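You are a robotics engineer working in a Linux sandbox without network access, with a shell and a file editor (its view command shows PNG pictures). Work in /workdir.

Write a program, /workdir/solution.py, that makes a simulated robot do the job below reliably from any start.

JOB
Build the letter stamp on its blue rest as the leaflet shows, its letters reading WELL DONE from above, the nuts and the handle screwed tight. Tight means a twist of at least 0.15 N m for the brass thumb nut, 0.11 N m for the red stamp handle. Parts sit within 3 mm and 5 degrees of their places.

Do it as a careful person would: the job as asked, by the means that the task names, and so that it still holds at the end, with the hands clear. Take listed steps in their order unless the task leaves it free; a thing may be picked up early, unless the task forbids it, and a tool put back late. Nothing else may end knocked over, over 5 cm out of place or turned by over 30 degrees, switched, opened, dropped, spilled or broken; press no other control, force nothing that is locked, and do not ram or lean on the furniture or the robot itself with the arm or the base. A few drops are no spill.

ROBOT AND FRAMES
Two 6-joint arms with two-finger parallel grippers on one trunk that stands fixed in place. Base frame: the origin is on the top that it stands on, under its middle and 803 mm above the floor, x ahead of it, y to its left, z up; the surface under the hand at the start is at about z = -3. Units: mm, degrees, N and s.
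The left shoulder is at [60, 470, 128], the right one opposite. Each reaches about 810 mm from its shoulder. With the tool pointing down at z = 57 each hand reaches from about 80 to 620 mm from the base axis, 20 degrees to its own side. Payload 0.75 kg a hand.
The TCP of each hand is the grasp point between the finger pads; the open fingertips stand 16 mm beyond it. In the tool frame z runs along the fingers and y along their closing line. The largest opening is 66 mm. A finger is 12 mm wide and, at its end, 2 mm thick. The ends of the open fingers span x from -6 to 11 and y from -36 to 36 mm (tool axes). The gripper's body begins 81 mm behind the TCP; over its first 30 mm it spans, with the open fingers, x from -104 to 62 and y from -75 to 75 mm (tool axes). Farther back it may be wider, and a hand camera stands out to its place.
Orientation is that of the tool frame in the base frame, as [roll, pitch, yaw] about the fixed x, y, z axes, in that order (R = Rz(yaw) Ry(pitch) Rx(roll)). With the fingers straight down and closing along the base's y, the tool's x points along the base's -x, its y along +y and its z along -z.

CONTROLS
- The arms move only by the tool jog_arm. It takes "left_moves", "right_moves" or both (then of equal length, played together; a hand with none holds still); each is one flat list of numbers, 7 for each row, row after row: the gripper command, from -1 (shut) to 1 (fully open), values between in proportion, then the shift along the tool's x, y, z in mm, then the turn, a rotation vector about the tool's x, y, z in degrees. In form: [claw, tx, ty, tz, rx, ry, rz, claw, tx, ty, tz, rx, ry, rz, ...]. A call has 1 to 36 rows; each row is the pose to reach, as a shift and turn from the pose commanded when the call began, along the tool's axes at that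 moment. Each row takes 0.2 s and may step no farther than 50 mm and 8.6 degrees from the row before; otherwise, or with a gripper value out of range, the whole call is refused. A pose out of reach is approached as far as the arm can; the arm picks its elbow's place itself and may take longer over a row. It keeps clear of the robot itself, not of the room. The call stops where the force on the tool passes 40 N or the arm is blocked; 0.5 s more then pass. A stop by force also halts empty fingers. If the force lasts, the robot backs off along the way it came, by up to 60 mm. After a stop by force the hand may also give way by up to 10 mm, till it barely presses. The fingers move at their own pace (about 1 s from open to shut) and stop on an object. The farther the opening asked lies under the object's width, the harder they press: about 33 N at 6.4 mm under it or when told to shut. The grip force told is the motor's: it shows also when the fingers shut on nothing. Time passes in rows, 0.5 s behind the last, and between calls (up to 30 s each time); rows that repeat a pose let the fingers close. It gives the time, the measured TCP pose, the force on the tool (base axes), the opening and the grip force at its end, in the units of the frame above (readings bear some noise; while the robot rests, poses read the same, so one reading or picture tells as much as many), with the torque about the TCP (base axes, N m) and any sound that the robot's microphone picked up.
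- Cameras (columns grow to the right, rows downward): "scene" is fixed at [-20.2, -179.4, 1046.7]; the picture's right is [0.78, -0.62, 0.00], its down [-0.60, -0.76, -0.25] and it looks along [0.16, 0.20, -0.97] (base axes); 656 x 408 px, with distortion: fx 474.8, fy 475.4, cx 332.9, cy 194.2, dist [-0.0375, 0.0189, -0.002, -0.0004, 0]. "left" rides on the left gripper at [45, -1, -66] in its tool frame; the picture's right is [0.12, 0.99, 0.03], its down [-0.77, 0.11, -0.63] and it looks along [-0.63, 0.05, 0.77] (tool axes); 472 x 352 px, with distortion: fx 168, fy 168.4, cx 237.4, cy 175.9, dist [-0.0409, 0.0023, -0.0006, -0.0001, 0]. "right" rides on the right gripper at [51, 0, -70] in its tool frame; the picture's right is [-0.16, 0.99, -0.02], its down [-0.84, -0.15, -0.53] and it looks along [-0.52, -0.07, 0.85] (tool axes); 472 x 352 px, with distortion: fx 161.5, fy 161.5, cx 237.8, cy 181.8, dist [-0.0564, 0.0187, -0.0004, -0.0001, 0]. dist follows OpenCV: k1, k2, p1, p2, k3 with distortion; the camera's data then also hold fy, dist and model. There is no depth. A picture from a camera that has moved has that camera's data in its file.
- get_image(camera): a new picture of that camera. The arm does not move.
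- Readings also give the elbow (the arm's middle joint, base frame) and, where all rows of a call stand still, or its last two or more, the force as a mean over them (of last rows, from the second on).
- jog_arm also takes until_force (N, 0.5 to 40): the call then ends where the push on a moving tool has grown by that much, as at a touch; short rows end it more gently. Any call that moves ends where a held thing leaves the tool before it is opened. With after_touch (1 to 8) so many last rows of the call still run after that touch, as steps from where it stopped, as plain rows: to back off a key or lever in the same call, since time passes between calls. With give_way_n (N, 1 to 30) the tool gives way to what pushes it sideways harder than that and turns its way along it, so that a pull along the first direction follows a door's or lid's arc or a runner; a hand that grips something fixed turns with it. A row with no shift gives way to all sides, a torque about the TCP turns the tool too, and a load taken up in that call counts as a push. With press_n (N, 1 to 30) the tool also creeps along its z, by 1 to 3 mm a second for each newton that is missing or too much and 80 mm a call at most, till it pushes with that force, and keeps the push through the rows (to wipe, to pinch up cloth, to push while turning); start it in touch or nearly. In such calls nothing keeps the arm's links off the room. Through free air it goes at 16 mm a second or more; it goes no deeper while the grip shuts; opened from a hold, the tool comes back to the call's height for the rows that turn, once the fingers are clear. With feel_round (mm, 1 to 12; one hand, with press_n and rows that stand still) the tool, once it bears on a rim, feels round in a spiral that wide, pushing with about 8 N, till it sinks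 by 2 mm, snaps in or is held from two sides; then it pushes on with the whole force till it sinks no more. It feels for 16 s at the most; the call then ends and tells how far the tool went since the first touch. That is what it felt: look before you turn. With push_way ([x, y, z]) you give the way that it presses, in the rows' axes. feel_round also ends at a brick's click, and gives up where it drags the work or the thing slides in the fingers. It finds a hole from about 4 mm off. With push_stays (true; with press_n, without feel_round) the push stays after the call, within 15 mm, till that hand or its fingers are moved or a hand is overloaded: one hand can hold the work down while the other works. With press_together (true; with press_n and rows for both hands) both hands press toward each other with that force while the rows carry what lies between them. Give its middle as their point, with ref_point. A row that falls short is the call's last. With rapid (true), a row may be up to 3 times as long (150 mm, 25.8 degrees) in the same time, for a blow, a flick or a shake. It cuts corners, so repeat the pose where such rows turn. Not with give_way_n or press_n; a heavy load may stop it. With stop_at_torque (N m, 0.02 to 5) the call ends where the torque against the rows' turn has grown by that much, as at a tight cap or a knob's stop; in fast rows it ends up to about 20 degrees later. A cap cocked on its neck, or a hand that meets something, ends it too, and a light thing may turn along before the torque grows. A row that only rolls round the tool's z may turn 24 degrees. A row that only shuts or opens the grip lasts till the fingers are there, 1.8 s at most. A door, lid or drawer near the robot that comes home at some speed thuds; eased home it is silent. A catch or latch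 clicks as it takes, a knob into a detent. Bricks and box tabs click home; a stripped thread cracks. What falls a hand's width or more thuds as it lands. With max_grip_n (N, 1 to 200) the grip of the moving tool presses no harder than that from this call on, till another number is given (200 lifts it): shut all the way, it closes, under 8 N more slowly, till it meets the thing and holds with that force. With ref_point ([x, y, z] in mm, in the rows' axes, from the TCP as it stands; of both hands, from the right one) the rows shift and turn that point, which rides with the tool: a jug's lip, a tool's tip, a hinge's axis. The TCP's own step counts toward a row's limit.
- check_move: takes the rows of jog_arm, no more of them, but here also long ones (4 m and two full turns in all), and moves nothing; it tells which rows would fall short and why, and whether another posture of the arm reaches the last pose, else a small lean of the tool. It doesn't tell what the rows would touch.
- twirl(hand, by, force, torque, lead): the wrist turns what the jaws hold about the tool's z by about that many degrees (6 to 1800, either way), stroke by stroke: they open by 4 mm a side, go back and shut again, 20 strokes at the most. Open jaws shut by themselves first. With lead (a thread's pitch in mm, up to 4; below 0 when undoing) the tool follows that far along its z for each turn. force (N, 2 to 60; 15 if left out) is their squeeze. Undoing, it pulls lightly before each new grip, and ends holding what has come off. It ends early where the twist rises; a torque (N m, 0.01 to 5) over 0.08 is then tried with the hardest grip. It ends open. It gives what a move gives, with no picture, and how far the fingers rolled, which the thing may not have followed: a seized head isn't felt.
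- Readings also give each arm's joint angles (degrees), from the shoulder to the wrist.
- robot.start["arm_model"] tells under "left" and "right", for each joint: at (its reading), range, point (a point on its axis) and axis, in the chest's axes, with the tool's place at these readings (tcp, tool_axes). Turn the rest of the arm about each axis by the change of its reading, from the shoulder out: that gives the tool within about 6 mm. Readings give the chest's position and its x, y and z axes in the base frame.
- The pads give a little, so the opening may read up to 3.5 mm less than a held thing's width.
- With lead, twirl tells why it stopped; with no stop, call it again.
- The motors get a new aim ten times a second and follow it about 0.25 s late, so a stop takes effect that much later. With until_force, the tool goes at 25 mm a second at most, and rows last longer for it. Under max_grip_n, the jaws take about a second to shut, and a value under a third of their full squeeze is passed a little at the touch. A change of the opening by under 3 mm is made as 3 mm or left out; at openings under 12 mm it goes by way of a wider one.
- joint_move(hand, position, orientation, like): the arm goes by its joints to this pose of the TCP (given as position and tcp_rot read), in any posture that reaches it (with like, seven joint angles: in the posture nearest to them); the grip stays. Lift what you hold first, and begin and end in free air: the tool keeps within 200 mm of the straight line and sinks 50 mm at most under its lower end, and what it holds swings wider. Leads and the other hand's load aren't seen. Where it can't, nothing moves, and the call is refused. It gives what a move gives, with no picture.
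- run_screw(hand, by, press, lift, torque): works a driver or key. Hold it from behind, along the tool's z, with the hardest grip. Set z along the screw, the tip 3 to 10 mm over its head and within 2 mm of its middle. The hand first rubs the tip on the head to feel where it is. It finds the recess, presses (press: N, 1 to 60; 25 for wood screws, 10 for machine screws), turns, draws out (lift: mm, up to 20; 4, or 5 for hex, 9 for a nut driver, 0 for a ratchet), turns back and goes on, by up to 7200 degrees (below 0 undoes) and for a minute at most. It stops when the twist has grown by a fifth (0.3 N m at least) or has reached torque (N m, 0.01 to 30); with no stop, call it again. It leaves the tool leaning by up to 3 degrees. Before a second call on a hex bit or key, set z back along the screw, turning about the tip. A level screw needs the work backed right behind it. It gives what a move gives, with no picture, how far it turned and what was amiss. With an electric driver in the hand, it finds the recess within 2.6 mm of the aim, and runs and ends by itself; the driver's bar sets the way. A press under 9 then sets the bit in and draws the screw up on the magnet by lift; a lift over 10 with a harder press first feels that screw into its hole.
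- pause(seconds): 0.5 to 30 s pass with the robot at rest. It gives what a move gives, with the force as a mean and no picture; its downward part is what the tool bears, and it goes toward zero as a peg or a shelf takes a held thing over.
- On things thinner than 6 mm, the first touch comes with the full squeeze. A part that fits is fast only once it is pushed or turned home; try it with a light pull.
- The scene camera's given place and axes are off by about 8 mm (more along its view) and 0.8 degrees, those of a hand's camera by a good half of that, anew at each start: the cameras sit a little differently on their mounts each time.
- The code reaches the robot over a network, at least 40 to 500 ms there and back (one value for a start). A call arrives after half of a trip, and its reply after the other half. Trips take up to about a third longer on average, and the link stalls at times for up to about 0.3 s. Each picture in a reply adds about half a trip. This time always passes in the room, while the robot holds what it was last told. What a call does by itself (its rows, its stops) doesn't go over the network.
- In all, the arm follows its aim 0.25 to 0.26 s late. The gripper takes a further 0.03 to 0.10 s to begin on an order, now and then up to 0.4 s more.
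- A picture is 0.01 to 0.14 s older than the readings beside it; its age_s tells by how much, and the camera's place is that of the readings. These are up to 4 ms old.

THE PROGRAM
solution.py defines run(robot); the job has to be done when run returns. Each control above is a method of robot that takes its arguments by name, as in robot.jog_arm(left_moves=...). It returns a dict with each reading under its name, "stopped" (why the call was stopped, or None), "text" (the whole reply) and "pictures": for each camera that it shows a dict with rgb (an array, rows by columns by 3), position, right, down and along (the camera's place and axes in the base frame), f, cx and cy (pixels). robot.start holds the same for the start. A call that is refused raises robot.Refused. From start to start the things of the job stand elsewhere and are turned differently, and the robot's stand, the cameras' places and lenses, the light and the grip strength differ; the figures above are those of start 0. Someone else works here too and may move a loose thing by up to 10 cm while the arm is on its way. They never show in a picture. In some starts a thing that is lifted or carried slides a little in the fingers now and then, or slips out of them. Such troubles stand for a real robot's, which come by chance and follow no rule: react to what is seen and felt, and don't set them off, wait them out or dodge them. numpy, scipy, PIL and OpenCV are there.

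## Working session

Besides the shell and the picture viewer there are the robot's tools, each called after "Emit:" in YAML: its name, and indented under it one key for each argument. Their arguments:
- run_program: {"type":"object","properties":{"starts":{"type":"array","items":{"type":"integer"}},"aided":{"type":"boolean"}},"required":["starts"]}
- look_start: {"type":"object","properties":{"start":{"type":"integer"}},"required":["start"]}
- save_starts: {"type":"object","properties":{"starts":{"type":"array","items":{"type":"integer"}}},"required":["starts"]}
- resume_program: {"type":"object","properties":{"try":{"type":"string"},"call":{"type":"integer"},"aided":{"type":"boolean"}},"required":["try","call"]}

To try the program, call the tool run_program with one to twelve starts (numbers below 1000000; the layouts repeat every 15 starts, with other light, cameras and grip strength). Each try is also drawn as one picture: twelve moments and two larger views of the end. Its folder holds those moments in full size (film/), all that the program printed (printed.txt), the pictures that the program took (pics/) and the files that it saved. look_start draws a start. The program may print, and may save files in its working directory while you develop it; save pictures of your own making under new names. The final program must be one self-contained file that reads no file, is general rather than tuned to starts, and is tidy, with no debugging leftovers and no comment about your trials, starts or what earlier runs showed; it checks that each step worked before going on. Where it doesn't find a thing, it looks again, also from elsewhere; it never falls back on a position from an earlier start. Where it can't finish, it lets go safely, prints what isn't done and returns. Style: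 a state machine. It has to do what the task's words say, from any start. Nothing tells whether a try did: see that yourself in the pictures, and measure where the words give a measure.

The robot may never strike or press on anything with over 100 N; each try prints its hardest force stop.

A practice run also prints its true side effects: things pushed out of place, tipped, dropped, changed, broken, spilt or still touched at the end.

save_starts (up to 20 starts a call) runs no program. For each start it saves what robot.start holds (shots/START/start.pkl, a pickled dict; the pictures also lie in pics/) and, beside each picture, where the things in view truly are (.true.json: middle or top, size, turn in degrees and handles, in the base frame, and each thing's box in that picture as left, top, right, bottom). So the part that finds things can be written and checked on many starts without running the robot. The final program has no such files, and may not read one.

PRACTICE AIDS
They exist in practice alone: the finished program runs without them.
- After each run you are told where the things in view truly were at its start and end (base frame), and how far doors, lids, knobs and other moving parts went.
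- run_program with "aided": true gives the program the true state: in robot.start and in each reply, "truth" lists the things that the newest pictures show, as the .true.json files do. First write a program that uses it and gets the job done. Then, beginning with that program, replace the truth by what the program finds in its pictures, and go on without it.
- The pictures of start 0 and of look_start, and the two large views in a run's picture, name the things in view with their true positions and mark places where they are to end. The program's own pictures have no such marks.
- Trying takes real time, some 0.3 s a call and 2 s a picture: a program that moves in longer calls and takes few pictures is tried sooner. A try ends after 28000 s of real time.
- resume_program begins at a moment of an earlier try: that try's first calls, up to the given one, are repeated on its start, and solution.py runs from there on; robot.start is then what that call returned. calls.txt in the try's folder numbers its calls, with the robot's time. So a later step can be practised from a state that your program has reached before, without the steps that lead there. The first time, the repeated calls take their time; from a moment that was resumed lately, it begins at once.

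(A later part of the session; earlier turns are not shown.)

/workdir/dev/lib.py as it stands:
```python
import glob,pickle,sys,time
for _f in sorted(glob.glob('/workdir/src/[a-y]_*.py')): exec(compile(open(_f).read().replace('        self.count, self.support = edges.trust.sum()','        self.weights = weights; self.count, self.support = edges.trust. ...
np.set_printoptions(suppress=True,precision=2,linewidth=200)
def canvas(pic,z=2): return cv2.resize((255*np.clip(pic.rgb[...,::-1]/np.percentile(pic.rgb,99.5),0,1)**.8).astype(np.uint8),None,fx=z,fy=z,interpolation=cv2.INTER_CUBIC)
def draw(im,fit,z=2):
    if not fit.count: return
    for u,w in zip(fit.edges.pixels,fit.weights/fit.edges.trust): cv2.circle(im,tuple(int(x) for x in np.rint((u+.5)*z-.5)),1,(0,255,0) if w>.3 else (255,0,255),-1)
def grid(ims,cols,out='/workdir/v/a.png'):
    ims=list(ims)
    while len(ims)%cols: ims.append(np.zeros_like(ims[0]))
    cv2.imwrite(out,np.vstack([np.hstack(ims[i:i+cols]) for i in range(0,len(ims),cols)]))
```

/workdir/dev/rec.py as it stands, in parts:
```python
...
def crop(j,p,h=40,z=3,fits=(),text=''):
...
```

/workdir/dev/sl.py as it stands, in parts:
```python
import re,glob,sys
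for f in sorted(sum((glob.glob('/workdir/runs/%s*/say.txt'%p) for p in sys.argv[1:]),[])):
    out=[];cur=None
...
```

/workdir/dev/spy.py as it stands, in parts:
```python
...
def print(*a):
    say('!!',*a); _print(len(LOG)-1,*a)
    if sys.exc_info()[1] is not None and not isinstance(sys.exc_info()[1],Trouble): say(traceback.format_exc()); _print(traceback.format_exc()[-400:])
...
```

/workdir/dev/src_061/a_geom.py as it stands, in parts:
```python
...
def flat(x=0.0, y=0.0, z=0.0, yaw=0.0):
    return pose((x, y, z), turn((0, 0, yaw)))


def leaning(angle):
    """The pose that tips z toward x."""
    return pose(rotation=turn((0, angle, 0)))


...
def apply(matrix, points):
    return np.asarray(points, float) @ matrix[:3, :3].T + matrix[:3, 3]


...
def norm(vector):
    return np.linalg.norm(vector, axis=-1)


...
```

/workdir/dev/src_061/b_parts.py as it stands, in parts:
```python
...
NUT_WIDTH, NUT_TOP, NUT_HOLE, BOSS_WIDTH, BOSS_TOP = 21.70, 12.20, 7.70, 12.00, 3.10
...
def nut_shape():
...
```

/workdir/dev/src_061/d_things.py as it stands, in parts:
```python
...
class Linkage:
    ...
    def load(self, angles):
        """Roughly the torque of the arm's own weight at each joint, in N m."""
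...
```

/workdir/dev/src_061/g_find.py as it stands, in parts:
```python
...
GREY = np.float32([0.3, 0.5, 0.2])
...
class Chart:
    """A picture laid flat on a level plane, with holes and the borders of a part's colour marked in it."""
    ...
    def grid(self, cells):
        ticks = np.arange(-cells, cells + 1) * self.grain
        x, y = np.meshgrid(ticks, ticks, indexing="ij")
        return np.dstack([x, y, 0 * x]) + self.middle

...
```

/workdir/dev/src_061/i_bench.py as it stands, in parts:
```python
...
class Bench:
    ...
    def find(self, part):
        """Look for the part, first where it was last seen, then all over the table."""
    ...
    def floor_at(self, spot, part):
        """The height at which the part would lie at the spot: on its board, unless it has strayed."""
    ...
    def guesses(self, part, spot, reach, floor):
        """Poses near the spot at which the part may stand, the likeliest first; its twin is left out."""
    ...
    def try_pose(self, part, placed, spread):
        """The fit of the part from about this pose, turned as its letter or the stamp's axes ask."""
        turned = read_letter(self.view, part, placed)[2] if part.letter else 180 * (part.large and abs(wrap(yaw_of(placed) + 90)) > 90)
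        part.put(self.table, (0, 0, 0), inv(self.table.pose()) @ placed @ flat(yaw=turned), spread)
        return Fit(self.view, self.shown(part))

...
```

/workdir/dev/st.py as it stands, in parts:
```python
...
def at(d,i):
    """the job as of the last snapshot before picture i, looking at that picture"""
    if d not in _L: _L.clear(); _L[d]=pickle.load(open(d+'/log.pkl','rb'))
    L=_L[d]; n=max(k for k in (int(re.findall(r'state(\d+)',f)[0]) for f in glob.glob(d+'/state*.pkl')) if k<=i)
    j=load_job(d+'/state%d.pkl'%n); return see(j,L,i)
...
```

```bash
cd /workdir && OMP_NUM_THREADS=1 python dev/pq.py 067_start103 57 80 11 -154 2 30 4 4 12; tail -42 runs/067_start116/say.txt | cut -c1-220
```

```text
 look 91 | guess 0.37@28,-52 0.09@37,-48 0.08@39,-36 nu:50/0.58/0.8m0.5 nu:46/0.54/2.9m0.5 nu:59/0.23/2.9m0.2 nu:80/0.53/1.9m0.5
  go 92 r (82 -91 96) err (-2.1 1.5 0.6) 0.3 F (-1 -4 -0) j7 33
 look 93
 look 94 nu:41/0.54/2.7 nu:43/0.55/1.7
FOUND nut (28.8 -51.4 3.6) -180 tilt 168
GRASP nut t=281 s=0.980
   # 95 {'right hand out of reach, appro': "row 24 (row 24: the arm would meet the robot's body; short by 3.0 mm and 9.0 deg"}
   # 99 {'right hand out of reach, appro': "row 20 (row 20: the arm would meet the robot's body; short by 4.0 mm and 7.0 deg"}
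!! nut: the right hand fell short
RECOVER nut t=316 s=0.980
  claw 100 37 37.0 0.1
  go 101 r (51 -52 111) err (-1.5 -0.9 2.8) 0.6 F (0 1 -2) j7 -129
SNAP 101
FIND nut
   # 102 {'stopped': "stopped in row 20 (right hand): the arm was blocked (hand on the robot's body); "}
!! nut: stopped in row 20 (right hand): the arm was blocked (hand on the robot's body); the commanded pose is now the measured one
RECOVER nut t=324 s=0.980
  claw 103 66 66.0 0.1
  go 104 r (57 -78 121) err (0.0 0.0 0.0) 0.0 F (0 -4 -0) j7 -67
SNAP 104
FIND nut
   # 105 {'stopped': "stopped in row 11 (right hand): the arm was blocked (hand on the robot's body); "}
!! nut: stopped in row 11 (right hand): the arm was blocked (hand on the robot's body); the commanded pose is now the measured one
RECOVER nut t=330 s=0.980
  claw 106 66 66.0 0.0
  go 107 r (53 -85 122) err (0.0 0.0 0.0) 0.0 F (1 -5 0) j7 -63
SNAP 107
FIND nut
   # 108 {'stopped': "stopped in row 10 (right hand): the arm was blocked (hand on the robot's body); "}
!! nut: stopped in row 10 (right hand): the arm was blocked (hand on the robot's body); the commanded pose is now the measured one
RECOVER nut t=335 s=0.980
  claw 109 66 66.0 0.1
  go 110 r (49 -92 123) err (0.0 0.0 0.0) 0.0 F (2 -4 1) j7 -57
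SNAP 110
FIND nut
   # 111 {'stopped': "stopped in row 9 (right hand): the arm was blocked (hand on the robot's body); t"}
!! nut: stopped in row 9 (right hand): the arm was blocked (hand on the robot's body); the commanded pose is now the measured one
GIVE_UP nut t=341 s=0.980
FINISH nut t=341 s=0.980
  claw 112 66 66.0 0.0
  go 113 r (273 -314 134) err (-7.4 -3.8 -1.4) 1.0 F (-1 -1 -2) j7 38
!! Not done: frame, letter W, letter E, letter L, letter L, letter D, letter O, letter N, letter E, plate, nut, nut, handle.
```

View /workdir/v/a.png

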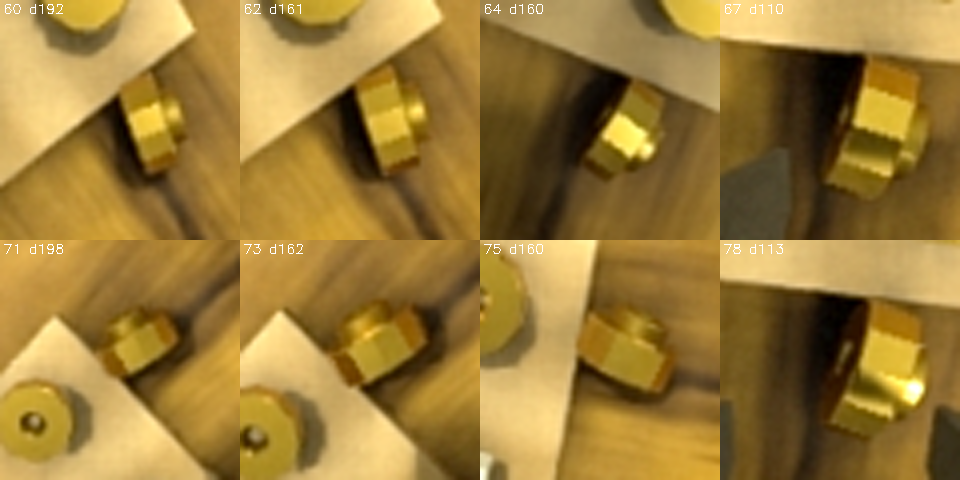

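```bash
cd /workdir && cat src/e_view.py && sed -n '/def nut_shape/,/^def /p' src/b_parts.py && cat dev/st.py && grep -n "nuts2" dev/*.py
```

```text
# ------------------------------------------------------------------ seeing

GAMMA = 2.2


class Edges:
    """A thing's edge points in a picture, and the picture's contrast across each of them.

    slope tells how far each point moves across its edge, in pixels, when the thing shifts
    (mm) or turns (degrees) in the camera's axes or grows (percent).
    """

    def __init__(self, view, thing, placed, scale):
        picture = self.picture = view.picture
        points, along, tint, seen = thing.shape.seen_from(inv(placed)[:3, 3] / scale)
        spots = apply(placed, points * scale)
        arms = spots - apply(placed, thing.shape.middle * scale)
        pixels = picture.project(spots)
        keep = np.flatnonzero(seen & (spots[:, 2] > 20) & (norm(spots) < 270) & picture.inside(pixels, 4))
        if thing is not view.fingers:
            keep = keep[~thing.shape.hides(inv(placed)[:3, 3] / scale, points[keep])]
            keep = keep[~view.hidden(spots[keep], thing)]
        self.pixels, self.tint, spots, arms = pixels[keep], tint[keep], spots[keep], arms[keep]
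        self.marks = np.isin(keep, np.flatnonzero(thing.shape.rows[:, 16]))
        self.along = unit(picture.project(spots + 0.2 * along[keep] @ placed[:3, :3].T) - self.pixels)
        self.across = np.c_[-self.along[:, 1], self.along[:, 0]]
        shift = ((picture.project(spots[:, None] + 0.01 * np.eye(3)) - self.pixels[:, None]) * self.across[:, None]).sum(2) * 100
        self.slope = np.c_[shift, np.radians(np.cross(arms, shift)), (shift * arms).sum(1) / 100]
        apart = self.pixels[None] - self.pixels[:, None]
        gap, lengthwise = (abs((apart * way[:, None]).sum(2)) for way in (self.across, self.along))
        crowded = (gap > 0.5) & (gap < 2.2) & (lengthwise < 4) & (abs(self.along @ self.along.T) > 0.95)
        self.trust = np.where(crowded.any(1), 0.2, 1.0)

    def scan(self, reach):
        steps = np.arange(-reach - 0.5, reach + 0.6, 0.5)
        line = self.pixels[:, None] + steps[:, None] * self.across[:, None]
        values = sum(self.picture.sample(line + aside * self.along[:, None]) for aside in (-1.3, 0, 1.3)) / 3
        if reach < 6:  # A blurred edge is steepest at its true place only in linear light.
            level = values.mean(1, keepdims=True) + 10
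            values = level / GAMMA * (np.maximum(values + 10, 0) / level) ** GAMMA
        fall = values[:, :-2] - values[:, 2:]
        self.contrast = np.where(self.tint.any(1)[:, None], np.maximum((fall * self.tint[:, None]).sum(2), 0), 0.7 * norm(fall))
        self.steps, self.reach = steps[1:-1], reach
        self.strength = self.contrast ** 2 / (self.contrast ** 2 + self.picture.faint ** 2)

    def search(self, mean, cov, prior_mean, prior_weight, chance):
        """The change of pose that puts most points on contrast, by narrowing random draws."""
        strength = (self.strength + 0.5 * self.contrast / (self.contrast + 25)) * np.sqrt(self.trust)[:, None]
        best = mean
        for _ in range(7):
            blur = np.sqrt(np.median(((self.slope @ cov) * self.slope).sum(1))) / 2
            wide = ndimage.maximum_filter1d(strength, 1 + 2 * int(blur), axis=1)
            wide = ndimage.gaussian_filter1d(wide, blur + 0.5, axis=1)
            draws = mean + chance.standard_normal((1500, 7)) @ np.linalg.cholesky(cov + 1e-6 * np.eye(7)).T
            places = np.clip(np.rint((draws @ self.slope.T + self.reach) * 2).astype(int), 0, len(self.steps) - 1)
            off = draws - prior_mean
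            score = wide[np.arange(len(wide)), places].sum(1) - 0.3 * ((off @ prior_weight) * off).sum(1)
            order = np.argsort(-score)[:30]
            best, mean, cov = draws[order[:5]].mean(0), draws[order].mean(0), np.cov(draws[order].T) * 1.3
            if blur < 0.3:
                break
        return best

    def match(self, expected, tolerance):
        """For each point the offset of the clearest edge near the expected one, and its weight."""
        before, here, after = self.contrast[:, :-2], self.contrast[:, 1:-1], self.contrast[:, 2:]
        places = self.steps[1:-1] + np.clip(0.25 * (before - after) / np.minimum(before - 2 * here + after, -1e-6), -1, 1)
        score = (here >= before) * (here > after) * np.sqrt(here) * np.exp(-0.5 * ((places - expected[:, None]) / tolerance) ** 2)
        pick = np.arange(len(score)), score.argmax(1)
        near = np.maximum(0, 1 - ((places[pick] - expected) / (2 * tolerance)) ** 2) ** 2
        return places[pick], self.strength[:, 1:-1][pick] * near * (score[pick] > 0) * self.trust


class Fit:
    """A thing's pose in a camera's axes that best explains the picture, given the belief."""

    PIXEL_ERROR = 0.4

    def __init__(self, view, thing):
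        self.view, self.thing = view, thing
        self.placed, self.scale = inv(view.camera()) @ thing.pose(), thing.size()
        self.floor = np.r_[np.add((0.06, 0.06, 0.15), thing.slack), np.multiply((0.15, 0.15, 0.1), thing.shaky), 0.15 * np.sqrt(thing.shaky)]
        self.count, self.support, self.marks, self.surprise = 0, 0.0, 1.0, 0.0
        slope = view.belief.slope(self.miss)[1]
        cov = slope @ view.belief.cov @ slope.T + np.diag(self.floor ** 2)
        prior_weight, moved = np.linalg.inv(cov), np.zeros(7)
        for share in (1.0, 0.2, 0.0):
            edges = self.edges = Edges(view, thing, self.placed, self.scale)
            if len(edges.pixels) < 10:
                return
            doubt = share * np.sqrt(np.percentile(((edges.slope @ cov) * edges.slope).sum(1), 90))
            edges.scan(int(min(3.5 * doubt + 4, 50)))
            step = np.zeros(7)
            if doubt > 0.9:
                step = edges.search(step, cov * (1.3 * share) ** 2, -moved, prior_weight, view.chance)
            for tolerance in (1.5, 1.0, 0.7, 0.6) if share else (0.7, 0.6):
                offsets, weights = edges.match(edges.slope @ step, tolerance)
                weighted = edges.slope.T * weights / self.PIXEL_ERROR ** 2
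                self.weight = weighted @ edges.slope
                step = np.linalg.solve(self.weight + prior_weight, weighted @ offsets - prior_weight @ moved)
            self.pull = weighted @ offsets - self.weight @ step
            middle = apply(self.placed, thing.shape.middle * self.scale) + step[:3]
            self.scale *= 1 + step[6] / 100
            self.placed = pose(middle, turn(step[3:6]) @ self.placed[:3, :3]) @ pose(-thing.shape.middle * self.scale)
            moved += step
        self.count, self.support = edges.trust.sum(), weights.sum() / edges.trust.sum()
        if edges.marks.any():
            self.marks = weights[edges.marks].sum() / edges.trust[edges.marks].sum()
        self.surprise = np.sqrt(moved @ prior_weight @ moved)

    def miss(self):
        """How the believed pose and scale differ from the fitted ones."""
        believed, size, middle = inv(self.view.camera()) @ self.thing.pose(), self.thing.size(), self.thing.shape.middle
        return np.r_[apply(believed, middle * size) - apply(self.placed, middle * self.scale),
                     turn_of(believed @ inv(self.placed)), 100 * (size / self.scale - 1)]

    def accept(self):
        self.view.belief.learn(self.miss, self.weight, self.pull, self.floor)


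class View:
    """A picture from a hand's camera; it holds until that hand moves."""

    def __init__(self, arm, data, things):
        self.belief, self.camera, self.things = arm.belief, arm.camera, things
        self.picture, self.fingers = Picture(data), Fingers(arm)
        self.chance = np.random.default_rng(0)
        arm.read_at(self.picture.told @ inv(arm.mount), arm.angles)

    def hidden(self, spots, looked_for):
        """Which points, in the camera's axes, lie behind the fingers or another thing."""
        hidden, camera = np.zeros(len(spots), bool), self.camera()
        for thing in [self.fingers] + [thing for thing in self.things if thing.known and thing not in looked_for.members]:
            back = inv(thing.pose()) @ camera
            hidden |= thing.shape.hides(back[:3, 3] / thing.scale(), apply(back, spots) / thing.scale(),
                                        1.0 if thing is self.fingers else -0.3)
        return hidden

    def colours(self, points, thing):
        """The picture at these points of a thing, whatever its exposure; NaN where they do not show."""
        spots = apply(inv(self.camera()), points)
        pixels = self.picture.project(spots)
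        shown = self.picture.inside(pixels) & ~self.hidden(spots, thing)
        return np.where(shown[:, None], self.picture.sample(pixels[None])[0] / self.picture.rgb.mean((0, 1)), np.nan)

    def clear(self):
        """An image that is 1 where the fingers leave the view clear."""
        picture, back = self.picture, inv(self.fingers.pose()) @ self.camera()
        pixels = np.dstack(np.meshgrid(np.arange(2, picture.width, 4), np.arange(2, picture.height, 4)))
        hidden = self.fingers.shape.hides(back[:3, 3], apply(back, 300 * picture.rays(pixels)), 2.0)
        return cv2.resize(np.float32(~hidden).reshape(pixels.shape[:2]), (picture.width, picture.height))
def nut_shape():
    shape = Shape(2.0, NUT_TOP)
    shape.prism(polygon(NUT_WIDTH, sides=18), BOSS_TOP, NUT_TOP)
    shape.prism(polygon(BOSS_WIDTH, sides=12), 0, BOSS_TOP)
    shape.hole(polygon(NUT_HOLE, sides=14), NUT_TOP)
    shape.hole(polygon(NUT_HOLE, sides=14), 0, facing=-1)
    return shape.done()


def handle_shape():
exec(open('/workdir/dev/rec.py').read())
import os,re
exec(os.environ.get('X',''))
_L={}
def at(d,i):
    """the job as of the last snapshot before picture i, looking at that picture"""
    if d not in _L: _L.clear(); _L[d]=pickle.load(open(d+'/log.pkl','rb'))
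    L=_L[d]; n=max(k for k in (int(re.findall(r'state(\d+)',f)[0]) for f in glob.glob(d+'/state*.pkl')) if k<=i)
    j=load_job(d+'/state%d.pkl'%n); return see(j,L,i)
def see(j,L,i):
    side=L[i][1]['camera']; h=j.hand=j.hands[side]; h.take([x[2] for x in L[:i] if x[0]=='jog_arm'][-1]); p=L[i][2]['pictures'][side]
    j.view=View(h,dict(p,rgb=cv2.imdecode(p['rgb'],1)),j.parts); return j,[t for t in L[i][2].get('truth',[]) if 'yaw' in t]
dev/n9.py:26:pickle.dump(OUT,open('/tmp/nuts2.pkl','wb'))
dev/na.py:3:OUT=pickle.load(open('/tmp/nuts2.pkl','rb'))
dev/nb.py:2:OUT=pickle.load(open('/tmp/nuts2.pkl','rb')); ims=[]
dev/nc.py:2:OUT=pickle.load(open('/tmp/nuts2.pkl','rb')); R=[]
```

```bash
cd /workdir && grep -n "" runs/067_start104/say.txt | sed -n '/look 383/,/look 445/p' | cut -c1-230; cat dev/rec.py; sed -n '/^class Linkage/,/^class /p' src/*.py; OMP_NUM_THREADS=1 python dev/pq.py 067_start104 443 500 245 -122 6 30 4 4 8
```

```text
447: look 383
448: look 384 nu:59/0.71/1.8
449:FOUND nut (16.8 -91.5 9.1) -170 tilt 178
450:GRASP nut t=857 s=0.982
451:   # 385 {'right hand out of reach, appro': "row 13 (row 13: the arm would meet the robot's body; short by 1.0 mm and 6.0 deg"}
452:  go 390 r (20 -93 39) err (0.3 1.9 -0.4) 0.4 F (-1 1 2) j7 -173
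453: look 391 nu:77/0.54/2.6 nu:75/0.56/1.5
454:  go 392 r (19 -94 11) err (-0.8 -0.7 -0.4) 0.2 F (-0 0 2) j7 -172
455: look 393 nu:74/0.61/3.7 nu:73/0.56/1.8m0.4
456:  claw 394 0 21.4 33.8
457:SET_DOWN nut t=901 s=0.983
458:  is_fast False
459:!! nut: the way is out of the right hand's reach
460:RECOVER nut t=901 s=0.983
461:SET_DOWN nut t=901 s=0.983
462:  is_fast False
463:!! nut: the way is out of the right hand's reach
464:RECOVER nut t=901 s=0.983
465:  go 395 r (20 -94 35) err (0.5 0.1 -0.3) 0.2 F (0 -0 -3) j7 -172
466:  go 396 r (20 -94 107) err (0.3 0.3 -1.0) 0.2 F (-0 -1 -4) j7 -172
467: look 397 nu:65/0.66/2.1 hand (-4.4 -0.0 -4.7) 177.4
468:   # 398 {'right hand out of reach, appro': "row 29 (row 29: the arm would meet the robot's body; short by 0.0 mm and 10.0 de"}
469:  go 400 r (20 -103 62) err (-0.5 -2.3 2.0) 0.8 F (1 0 1) j7 98
470:  go 401 r (20 -100 59) err (0.3 -0.1 -0.7) 0.2 F (-0 4 -1) j7 87
471:  claw 402 30 30.4 0.0
472:!! nut: dropped
473:RECOVER nut t=930 s=0.983
474:  claw 403 37 37.4 0.0
475:  go 404 r (19 -101 107) err (-0.6 -0.2 -0.7) 0.2 F (0 0 -3) j7 91
476:SNAP 404
477:FIND nut
478:  go 405 r (34 -121 130) err (-0.2 -0.4 0.4) 0.2 F (0 -3 -0) j7 46
479: look 406 | guess 0.38@15,-93 0.14@44,-184 0.12@141,-217
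480:  go 407 r (36 -120 95) err (-0.1 -0.7 -0.4) 0.1 F (0 1 1) j7 45
481: look 408 | guess 0.29@14,-94 0.10@24,-98 0.09@21,-105 nu:47/0.63/1.0m0.4 nu:52/0.37/4.0m0.3 nu:52/0.29/1.8m0.4 nu:52/0.53/1.5m0.6
482:  go 409 r (18 -123 96) err (0.7 0.4 0.6) 0.4 F (0 3 -0) j7 -6
483: look 410
484: look 411 nu:44/0.62/1.3m0.6 nu:45/0.59/1.7
485:FOUND nut (15.4 -93.6 6.1) 180 tilt 172
486:GRASP nut t=945 s=0.983
487:   # 412 {'right hand out of reach, appro': "row 12 (row 12: the arm would meet the robot's body; short by 1.0 mm and 4.0 deg"}
488:  go 417 r (18 -93 34) err (0.6 2.9 -1.1) 0.6 F (-0 0 2) j7 -172
489: look 418 nu:80/0.55/2.8m0.5 nu:74/0.52/2.5m0.5
490:  go 419 r (17 -97 26) err (-0.5 -0.6 0.5) 0.3 F (-0 1 2) j7 -172
491:  go 420 r (17 -96 11) err (-0.7 -0.1 0.7) 0.4 F (-0 0 1) j7 -172
492: look 421 nu:71/0.53/2.9m0.4 nu:68/0.55/3.0m0.4
493:  claw 422 0 21.4 33.0
494:SET_DOWN nut t=988 s=0.983
495:  is_fast False
496:  go 424 r (244 -136 38) err (0.8 -0.6 -1.3) 0.2 F (0 0 1) j7 -138
497:  go 425 r (243 -136 15) err (-0.8 -0.8 0.3) 0.1 F (0 0 5) j7 -147
498:  claw 426 30 30.1 0.1
499:  go 427 r (243 -136 66) err (-0.2 -0.7 0.7) 0.2 F (1 -1 -2) j7 -128
500:SNAP 427
501:FIND nut
502:  go 428 r (253 -123 130) err (0.1 -1.6 0.1) 0.4 F (-2 -4 -2) j7 13
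503: look 429 | guess 0.36@243,-121 0.07@349,-27 0.07@352,-92
504:  go 430 r (254 -109 95) err (0.4 0.1 -0.4) 0.1 F (0 0 0) j7 13
505: look 431 | guess 0.41@244,-119 0.05@234,-109 0.04@248,-105 nu:51/0.52/1.6m0.6 nu:47/0.26/0.9m0.2 nu:52/0.33/2.4m0.3 nu:57/0.53/0.4
506:  go 432 r (240 -106 95) err (-0.6 -1.7 0.1) 0.6 F (2 2 -1) j7 -40
507: look 433
508: look 434 nu:56/0.85/2.3
509:FOUND nut (244.8 -118.1 4.1) 178 tilt 179
510:GRASP nut t=1023 s=0.983
511:  go 435 r (244 -108 34) err (-0.7 1.5 -0.1) 0.3 F (1 1 1) j7 -18
512: look 436 nu:82/0.61/1.1m0.5 nu:78/0.58/0.9m0.5
513:  go 437 r (244 -108 22) err (-0.8 0.7 -1.5) 0.3 F (0 2 2) j7 -18
514:  go 438 r (244 -109 9) err (-0.4 0.2 -0.0) 0.3 F (-1 -1 1) j7 -17
515: look 439 nu:70/0.83/1.9
516:  claw 440 0 21.0 32.8
517:SET_DOWN nut t=1035 s=0.983
518:  is_fast False
519:  go 442 r (243 -135 39) err (-0.6 -0.3 -0.8) 0.3 F (0 -1 0) j7 -138
520:  go 443 r (245 -135 16) err (0.8 0.1 1.1) 0.3 F (-1 -2 6) j7 -146
521:  claw 444 30 29.9 0.0
522:  go 445 r (245 -135 64) err (0.7 0.6 0.1) 0.4 F (0 -1 -3) j7 -127
523:SNAP 445
524:FIND nut
525:  go 446 r (254 -121 129) err (0.2 -0.3 -0.7) 0.2 F (-3 -3 -1) j7 12
526: look 447 | guess 0.20@249,-128 0.09@349,-27 0.09@352,-99
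527:  go 448 r (279 -218 130) err (-0.8 0.2 0.4) 0.2 F (3 2 0) j7 0
528: look 449 | guess 0.15@202,-246 0.11@209,-254 0.08@210,-234
529:  go 450 r (259 -117 96) err (-0.8 0.2 1.2) 0.2 F (-3 -4 -1) j7 12
530: look 451 | guess 0.16@250,-127 0.07@238,-129 0.07@237,-122 nu:49/0.36/2.0m0.2 nu:56/0.19/2.6m0.2 nu:49/0.23/3.8m0.2 nu:78/0.41/1.8m0.2 nu:52/0.36/2.4 nu:55/0.31/1.8m0.2 nu:46/0.36/1.5m0.3 nu:76/0.42/2.0m0.4 nu:66/0.46/1.2m0.6
531:  go 452 r (195 -219 130) err (0.2 -0.2 0.4) 0.0 F (1 3 -1) j7 13
532: look 453 | guess 0.17@239,-140 0.15@133,-242 0.12@135,-234
533:  go 454 r (248 -130 95) err (-0.5 -0.4 0.3) 0.2 F (-2 -4 0) j7 12
534: look 455 | guess 0.19@250,-128 0.08@239,-122 0.08@238,-128 nu:58/0.33/2.5m0.3 nu:58/0.34/3.2m0.5 nu:46/0.29/3.1m0.3 nu:72/0.37/1.8m0.4 nu:49/0.42/3.5 nu:51/0.32/2.1m0.6 nu:48/0.32/1.1m0.2 nu:48/0.48/3.6m0.4 nu:49/0.49/1.2m0.3
535:  go 456 r (144 -230 95) err (1.5 0.8 0.3) 0.3 F (2 4 -0) j7 22
536: look 457 | guess 0.14@110,-257 0.13@132,-232 0.12@133,-245 nu:37/0.34/1.4m0.4 nu:49/0.35/1.6m0.4
537:  go 458 r (211 -235 96) err (-1.0 0.2 0.6) 0.1 F (-1 -3 -1) j7 9
538: look 459 | guess 0.07@203,-254 0.07@204,-241 0.07@210,-243 nu:34/0.30/1.4m0.1 nu:32/0.30/0.5m0.2 nu:32/0.24/2.4m0.2 nu:36/0.29/0.8m0.2
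539:  go 460 r (225 9 130) err (0.6 -2.2 0.5) 0.3 F (-3 -6 -1) j7 22
540: look 461 | guess 0.13@245,-117 0.12@85,129 0.11@154,109
541:  go 462 r (92 91 95) err (0.1 -0.0 0.4) 0.3 F (1 -1 -0) j7 38
542: look 463 | guess 0.43@78,137 0.25@78,122 0.13@65,140 nu:50/0.56/3.2 nu:60/0.37/1.7m0.3 nu:47/0.45/1.8m0.2
543:  go 464 r (291 12 130) err (1.1 0.5 -0.1) 0.3 F (-4 -6 -2) j7 16
544: look 465 | guess 0.14@155,105 0.10@159,129 0.10@151,119
545:  go 466 r (160 86 95) err (0.1 -0.6 -0.5) 0.2 F (-1 -7 -1) j7 31
546: look 467 | guess 0.16@145,114 0.11@149,129 0.10@133,123 nu:49/0.35/1.6m0.3 nu:51/0.35/3.0m0.2 nu:66/0.39/3.3m0.3 nu:46/0.33/2.2m0.1
547:  go 468 r (174 12 130) err (-0.4 0.4 0.2) 0.2 F (2 8 1) j7 28
548: look 469 | guess 0.22@77,129 0.21@66,129 0.16@246,-117
549:  go 470 r (75 101 95) err (-0.5 -0.4 0.1) 0.3 F (0 -10 -1) j7 40
550: look 471 | guess 0.48@79,136 0.25@80,144 0.24@81,122 nu:58/0.47/1.8m0.6 nu:58/0.50/2.2m0.3 nu:58/0.34/1.4m0.2
551:  go 472 r (109 -219 130) err (-0.2 -0.2 0.1) 0.4 F (0 3 0) j7 30
552: look 473 | guess 0.24@97,-281 0.23@100,-270 0.22@103,-263
553:  go 474 r (106 -270 95) err (-0.2 -0.4 0.2) 0.2 F (0 4 0) j7 28
554: look 475 | guess 0.21@94,-291 0.21@90,-302 0.20@97,-284 nu:67/0.24/1.8m0.2
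555:  go 476 r (113 -252 95) err (0.1 -0.8 0.1) 0.2 F (-1 -2 -1) j7 28
556: look 477 | guess 0.20@98,-282 0.20@104,-266 0.20@101,-273 nu:55/0.36/1.7m0.4
557:  go 478 r (135 11 130) err (-0.0 -0.2 -0.4) 0.1 F (-1 -6 -2) j7 32
558: look 479 | guess 0.17@241,-117 0.15@145,113 0.13@150,128
559:  go 480 r (152 91 95) err (-0.3 0.1 0.2) 0.2 F (-2 -11 -2) j7 32
560: look 481 | guess 0.15@146,115 0.13@134,118 0.12@148,150 nu:54/0.23/3.2m0.1 nu:54/0.26/2.4m0.4 nu:43/0.38/3.2m0.2 nu:50/0.26/2.2m0.2
561:  go 482 r (25 -218 129) err (0.3 0.6 -0.8) 0.2 F (-0 4 -0) j7 49
562: look 483 | guess 0.22@132,-334 0.20@127,-331 0.20@106,-323
563:  go 484 r (141 -322 96) err (-0.3 0.6 0.6) 0.1 F (1 3 1) j7 12
564: look 485 | guess 0.11@108,-326 0.10@107,-338 0.08@124,-343 nu:46/0.25/1.0m0.3 nu:52/0.23/2.9m0.2 nu:54/0.26/1.2m0.3 nu:29/0.46/3.5
565:  go 486 r (89 -311 95) err (-0.2 -0.4 -0.4) 0.3 F (-0 0 2) j7 -23
566: look 487
567: look 488 nu:29/0.35/2.8m0.2 MISSING ['nut']
568:  go 489 r (116 -311 96) err (0.1 1.1 1.0) 0.1 F (-0 -1 -0) j7 23
569: look 490 | guess 0.18@95,-299 0.15@99,-332 0.14@94,-317 nu:22/0.37/4.2m0.2 nu:10/0.51/1.2
570:  go 491 r (280 -310 136) err (0.2 0.1 0.7) 0.2 F (-3 0 -1) j7 38
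571:  go 492 l (280 240 130) err (0.4 -1.0 0.3) 0.3 F (-2 3 -2) j7 93
572: look 493 | guess 0.12@162,260 0.09@164,287 0.07@153,290
573:  go 494 l (172 272 95) err (-0.6 -0.4 -0.5) 0.1 F (2 -2 0) j7 108
574: look 495 | guess 0.23@140,241 0.09@152,248 0.08@154,269 nu:52/0.49/3.5m0.2 nu:57/0.25/2.2m0.2 nu:53/0.41/2.9m0.3 nu:68/0.41/2.0 nu:59/0.46/2.9m0.1 nu:69/0.38/2.1 nu:53/0.34/2.4m0.3 nu:56/0.46/2.6m0.2 nu:74/0.38/3.2m0.3 nu:74/
575:  go 496 l (119 257 97) err (0.7 0.2 1.7) 4.0 F (0 -1 -0) j7 173
576: look 497
577: look 498 nu:59/0.44/2.7m0.1 nu:65/0.43/1.8m0.3
578:FOUND nut (123.1 242.6 5.1) 165 tilt 129
579:FINISH nut t=1172 s=0.984
580:  claw 499 66 65.9 0.0
581:  go 500 l (280 310 135) err (0.2 0.1 -0.2) 0.3 F (-2 2 -1) j7 34
582:!! Not done: frame, letter W, letter E, letter L, letter L, letter D, letter O, letter N, letter E, plate, nut, nut, handle.
exec(open('/workdir/dev/lib.py').read())
def load_job(f):
    class Un(pickle.Unpickler):
        def persistent_load(s,n): return None if n in('robot','none') else globals()[n]
    j=Un(open(f,'rb')).load()
    for b in j.blocks: b.shape=block_shape(b.letter)
    return j
def records(pat,tags):
    for d in sorted(sum((glob.glob(f'/workdir/runs/{p}*') for p in pat.split(',')),[])):
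        L=pickle.load(open(d+'/log.pkl','rb'))
        for i,tag,spot in pickle.load(open(d+'/rec.pkl','rb')):
            if any(tag.startswith(t) for t in tags):
                j=load_job(d+'/state%d.pkl'%i); n,k,r=L[i]; p=r['pictures'][k['camera']]
                j.view=View(j.hand,dict(p,rgb=cv2.imdecode(p['rgb'],1)),j.parts)
                yield d[-2:],i,tag,np.array(spot,float),j,[t for t in r['truth'] if 'yaw' in t]
NAMES={'rest':'stamp rest','frame':'letter frame','plate':'back plate','nut':'thumb nut','handle':'stamp handle','letter W':'red letter','letter E':'yellow letter','letter L':'green letter','letter D':'blue letter','letter O':'orange letter','letter N':'purple letter'}
def where(name,T): return [t for t in T if NAMES[name] in t['name']]
def crop(j,p,h=40,z=3,fits=(),text=''):
    pic=j.view.picture; c=np.clip(np.int32(pic.project(apply(inv(j.view.camera()),p))),0,(471,351))
    a=np.pad(pic.rgb[...,::-1],((h,h),(h,h),(0,0)))[c[1]:c[1]+2*h,c[0]:c[0]+2*h]
    im=cv2.resize((255*np.clip(a/np.percentile(a,99),0,1)**.7).astype(np.uint8),None,fx=z,fy=z,interpolation=cv2.INTER_CUBIC)
    for f in fits:
        if f and f.count:
            for u,w in zip(f.edges.pixels-c+h,f.weights/f.edges.trust): cv2.circle(im,tuple(int(x) for x in np.rint((u+.5)*z-.5)),1,(0,255,0) if w>.3 else (255,0,255),-1)
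    cv2.putText(im,text,(3,12),0,.42,(0,0,0),3); cv2.putText(im,text,(3,12),0,.42,(255,255,255),1); return im
class Linkage:
    """The kinematics of one arm, from its told model."""

    JOINTS = [0, 1, 3, 4, 5, 6]
    ELBOW_STRAIGHT = 15.0

    def __init__(self, model, chest):
        self.at, self.range, points, axes = (np.array(model[key], float)[self.JOINTS]
                                             for key in ("at", "range", "point", "axis"))
        self.points, self.axes, self.range[2, 0] = points + chest, unit(axes), self.ELBOW_STRAIGHT
        self.tool = pose(np.add(model["tcp"], chest), Rotation.from_matrix(np.transpose(model["tool_axes"])).as_matrix())

    def chain(self, angles):
        """The tool's pose, and each joint's axis and a point on it."""
        rotation, shift, axes, points = np.eye(3), np.zeros(3), [], []
        for axis, point, angle in zip(self.axes, self.points, angles - self.at):
            axes.append(rotation @ axis)
            points.append(rotation @ point + shift)
            rotation = rotation @ turn(axis * angle)
            shift = points[-1] - rotation @ point
        return pose(shift, rotation) @ self.tool, np.array(axes), np.array(points)

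    def slope(self, angles):
        """The tool's pose, and its shift and turn for a degree of each joint."""
        tool, axes, points = self.chain(angles)
        return tool, np.vstack([np.radians(np.cross(axes, tool[:3, 3] - points).T), axes.T])

    def load(self, angles):
        """Roughly the torque of the arm's own weight at each joint, in N m."""
        tool, axes, points = self.chain(angles)
        torques = np.zeros(6)
        for joint, end in ((1, points[2]), (2, points[4]), (4, tool[:3, 3])):
            lever = (points[joint] + end) / 2 - points[:joint + 1]
            torques[:joint + 1] += 0.0075 * (lever[:, 0] * axes[:joint + 1, 1] - lever[:, 1] * axes[:joint + 1, 0])
        return torques

    def solve(self, goal, angles):
        """Joint angles near the given ones that reach the goal, or None; the last joint is left free."""
        weights = np.array([1, 1, 1, 4, 4, 4.0])
        for _ in range(60):
            tool, slope = self.slope(angles)
            miss = np.r_[goal[:3, 3] - tool[:3, 3], turn_of(goal @ inv(tool))] * weights
            if norm(miss) < 0.003:
                return angles
            slope = slope * weights[:, None]
            step = np.linalg.solve(slope.T @ slope + 0.01 * np.eye(6), slope.T @ miss)
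            angles = angles + step * min(1, 20 / abs(step).max())
            angles[:5] = np.clip(angles[:5], *self.range[:5].T)
        return None


class Arm:
```

View /workdir/v/a.png

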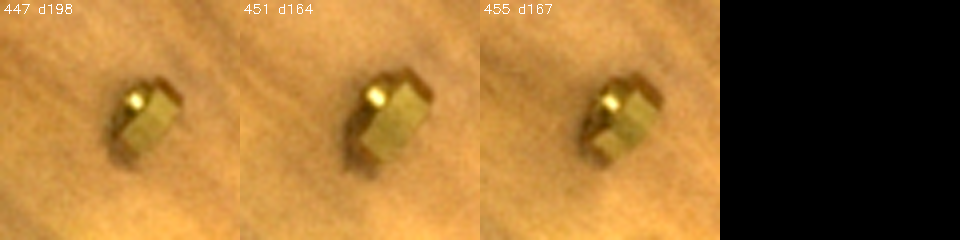

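```bash
cd /workdir && ls -la /tmp/nuts2.pkl; cat dev/n9.py dev/nb.py dev/nc.py dev/lib.py; diff -q <(cat src/[a-z]_*.py) solution.py; grep -n "^NUT_\|^BOSS\|NUT_TOP" src/b_parts.py
```

```text
-rw-r--r-- 1 agent agent 328249869 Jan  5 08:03 /tmp/nuts2.pkl
# dataset from the clean run 052_94
exec(open('/workdir/dev/st.py').read())
import json,copy
st=pickle.load(open('/workdir/shots/94/start.pkl','rb'))
class R: start=st
d='/workdir/runs/052_start94'; F=sorted(glob.glob(d+'/pics/*.png'),key=lambda f:int(f.split('/')[-1].split('_')[0]))
F=[f for f in F if not f.split('/')[-1].startswith('000')]
calls=[int(l.split()[0]) for l in open(d+'/calls.txt') if 'get_image' in l]
OUT=[];seen=[]
for f,c in zip(F,calls):
    p=json.load(open(f[:-3]+'json'))
    if c<450 or not 150<p['position'][2]<170 or any(norm(s-p['position'])<6 for s in seen): continue
    seen.append(np.array(p['position']))
    j=Job(R); j.robot=None; side=f.split('_')[-1][:-4]; h=j.hand=j.hands[side]
    for x in j.hands.values(): x.robot=x.reply=None
    p['rgb']=cv2.imread(f)[...,::-1]
    tool=Picture(p).told@inv(h.mount); h.angles=h.linkage.solve(tool,h.angles); h.read=None; h.read_at(tool,h.angles)
    j.belief.mean[j.belief.slots[j.table]]=-5
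    j.view=View(h,p,j.parts); j.track(j.view.fingers,0.75)
    spot=(tool@flat(x=15))[:2,3]
    OUT.append(('052_94',c,('brass',90) if norm(spot-(134,-104))<30 else ('none',0),spot,j))
old=pickle.load(open('/tmp/nuts.pkl','rb'))
print(len(OUT),sum(o[2][0]=='brass' for o in OUT))
OUT+=[o for o in old if o[2]!=('brass',0)]
import collections; print(collections.Counter(o[2] for o in OUT))
pickle.dump(OUT,open('/tmp/nuts2.pkl','wb'))
exec(open('/workdir/dev/st.py').read())
OUT=pickle.load(open('/tmp/nuts2.pkl','rb')); ims=[]
for r,i,name,spot,j in OUT:
    if name[0]!='brass' or name[1] not in(90,143,24): continue
    part=j.nuts[1]; part.hint=spot; part.carrier=None; part.shape=nut_shape()
    g=j.guesses(part,spot,25,j.floor_at(spot,part))[0]
    c=Chart(j.view,part,apply(g[1],part.shape.middle/2),20)
    L=np.log(np.maximum(c.rgb,0)+20); ground=ndimage.median_filter(L[::3,::3],(17,17,1)); D=L-cv2.resize(ground,L.shape[:2])
    n=len(D); far=np.hypot(*np.mgrid[:n,:n]-n//2)>24
    d=D[far]; d=d[norm(d)<np.percentile(norm(d),75)]
    W=np.linalg.inv(d.T@d/len(d)+1e-4*np.eye(3)); m=((D@W)*D).sum(2); P=m/(m+15)
    G=np.sqrt(sum(ndimage.gaussian_gradient_magnitude(L[...,k],1)**2 for k in range(3))); G=G**2/(G**2+(3*np.median(G))**2)
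    im=np.vstack([np.clip(c.rgb/np.percentile(c.rgb,99.5),0,1),np.dstack([P]*3),np.dstack([G]*3)])
    ims.append(cv2.resize(np.uint8(255*im[...,::-1]),None,fx=1,fy=1)[:,12:-12])
    res=[]
    for yaw in range(0,360,30):
        f=j.try_pose(part,flat(*c.middle[:2],c.middle[2]+4,yaw)@leaning(90)@flat(z=-6.5),(5,5,5,8,8,15)); P=j.view.camera()@f.placed
        res.append((f.support,np.degrees(np.arctan2(P[1,2],P[0,2])),tilt_of(P),f.count))
    print(r,i,name,*['%.2f/%.0f/%.0f/n%d'%x for x in sorted(res)[::-1][:4]])
cv2.imwrite('/workdir/v/a.png',np.hstack(ims))
exec(open('/workdir/dev/st.py').read())
OUT=pickle.load(open('/tmp/nuts2.pkl','rb')); R=[]
for r,i,name,spot,j in OUT:
    part=j.nuts[1]; part.hint=spot; part.carrier=None; part.shape=nut_shape()
    g=j.guesses(part,spot,25,j.floor_at(spot,part))[0]
    c=Chart(j.view,part,apply(g[1],part.shape.middle/2),20)
    n=len(c.rgb); rad=np.hypot(*np.mgrid[:n,:n]-n//2)*c.grain
    G=ndimage.gaussian_gradient_magnitude(c.rgb@GREY,1)
    R.append((np.percentile(G[rad<12],85)/np.percentile(G[abs(rad-24)<3],97),r[4:],i,name))
print(*['%.1f:%s/%d/%s%d'%(a,r,i,n[0][0],n[1]) for a,r,i,n in sorted(R)[::-1][:45]])
import glob,pickle,sys,time
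for _f in sorted(glob.glob('/workdir/src/[a-y]_*.py')): exec(compile(open(_f).read().replace('        self.count, self.support = edges.trust.sum()','        self.weights = weights; self.count, self.support = edges.trust.sum()'),_f,'exec'))
np.set_printoptions(suppress=True,precision=2,linewidth=200)
def canvas(pic,z=2): return cv2.resize((255*np.clip(pic.rgb[...,::-1]/np.percentile(pic.rgb,99.5),0,1)**.8).astype(np.uint8),None,fx=z,fy=z,interpolation=cv2.INTER_CUBIC)
def draw(im,fit,z=2):
    if not fit.count: return
    for u,w in zip(fit.edges.pixels,fit.weights/fit.edges.trust): cv2.circle(im,tuple(int(x) for x in np.rint((u+.5)*z-.5)),1,(0,255,0) if w>.3 else (255,0,255),-1)
def grid(ims,cols,out='/workdir/v/a.png'):
    ims=list(ims)
    while len(ims)%cols: ims.append(np.zeros_like(ims[0]))
    cv2.imwrite(out,np.vstack([np.hstack(ims[i:i+cols]) for i in range(0,len(ims),cols)]))
12:NUT_WIDTH, NUT_TOP, NUT_HOLE, BOSS_WIDTH, BOSS_TOP = 21.70, 12.20, 7.70, 12.00, 3.10
107:    shape = Shape(2.0, NUT_TOP)
108:    shape.prism(polygon(NUT_WIDTH, sides=18), BOSS_TOP, NUT_TOP)
110:    shape.hole(polygon(NUT_HOLE, sides=14), NUT_TOP)
```

```bash
cd /workdir && cat > dev/nd.py <<'E'
# dataset of close looks for a strayed nut from spy runs
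exec(open('/workdir/dev/st.py').read())
import collections
OUT=[]
for d in sorted(sum((glob.glob('/workdir/runs/%s*'%p) for p in sys.argv[1].split(',')),[])):
    txt=open(d+'/say.txt').read(); txt=txt[txt.find('dropped'):]; cnt=collections.Counter()
    for m in re.finditer(r' look (\d+)[^|\n]*\| guess [\d.]+@(-?\d+),(-?\d+)[^\n]* nu:',txt):
        i=int(m[1]); spot=np.array([float(m[2]),float(m[3])]); j,T=at(d,i)
        T=[t for t in T if 'centre' in t and norm(t['centre'][:2]-spot)<22 and ('nut' in t['name'] or 'block' in t['name'] or 'handle' in t['name'])]
        t=min(T,key=lambda t:norm(t['centre'][:2]-spot),default=None)
        name=(t['name'].split()[0],t['tilt']) if t else ('none',0)
        cnt[name]+=1
        if cnt[name]<=(5 if name==('brass',180) else 14): OUT.append((d.split('/')[-1].replace('start',''),i,name,spot,j))
    print(d,dict(cnt))
pickle.dump(OUT,open(sys.argv[2],'wb'))
E
OMP_NUM_THREADS=1 python dev/nd.py 067 /tmp/nuts3.pkl
cat > dev/ne.py <<'E'
# best on-side fits and alone ratio
exec(open('/workdir/dev/st.py').read())
import multiprocessing as mp
OUT=pickle.load(open('/tmp/nuts3.pkl','rb'))+pickle.load(open('/tmp/nuts2.pkl','rb'))
OUT=[o for o in OUT if o[2][0]=='brass' and o[2][1] not in (0,180)]
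def one(k):
    r,i,name,spot,j=OUT[k]
    part=j.nuts[1]; part.hint=spot; part.carrier=None; part.shape=nut_shape()
    g=j.guesses(part,spot,25,j.floor_at(spot,part))[0]
    c=Chart(j.view,part,apply(g[1],part.shape.middle/2),20)
    n=len(c.rgb); rad=np.hypot(*np.mgrid[:n,:n]-n//2)*c.grain
    G=ndimage.gaussian_gradient_magnitude(c.rgb@GREY,1); al=np.percentile(G[rad<12],85)/np.percentile(G[abs(rad-24)<3],97)
    F=[j.try_pose(part,flat(*c.middle,yaw)@leaning(90)@flat(-4,0,-NUT_TOP/2),(5,5,5,8,8,15)) for yaw in range(0,360,20)]
    f=max(F,key=lambda f:f.support); u=j.try_pose(part,g[1]@flat(z=NUT_TOP)@leaning(180),(5,5,5,8,8,15))
    return crop(j,c.middle,22,4,[f],'%s/%d a%.1f s%.2f u%.2f'%(r[4:],i,al,f.support,u.support))
grid(mp.Pool(2).map(one,range(len(OUT))),7)
E
OMP_NUM_THREADS=1 python dev/ne.py
```

```text
/workdir/runs/067_start103 {('brass', 90): 16, ('none', 0): 34, ('yellow', 0): 16, ('orange', 0): 3}
/workdir/runs/067_start104 {('none', 0): 30, ('brass', 0): 3, ('brass', 90): 4, ('yellow', 0): 14, ('black', 0): 4, ('brass', 180): 1}
/workdir/runs/067_start116 {('brass', 180): 3}
/workdir/runs/067_start119 {('brass', 0): 1, ('brass', 180): 7}
```

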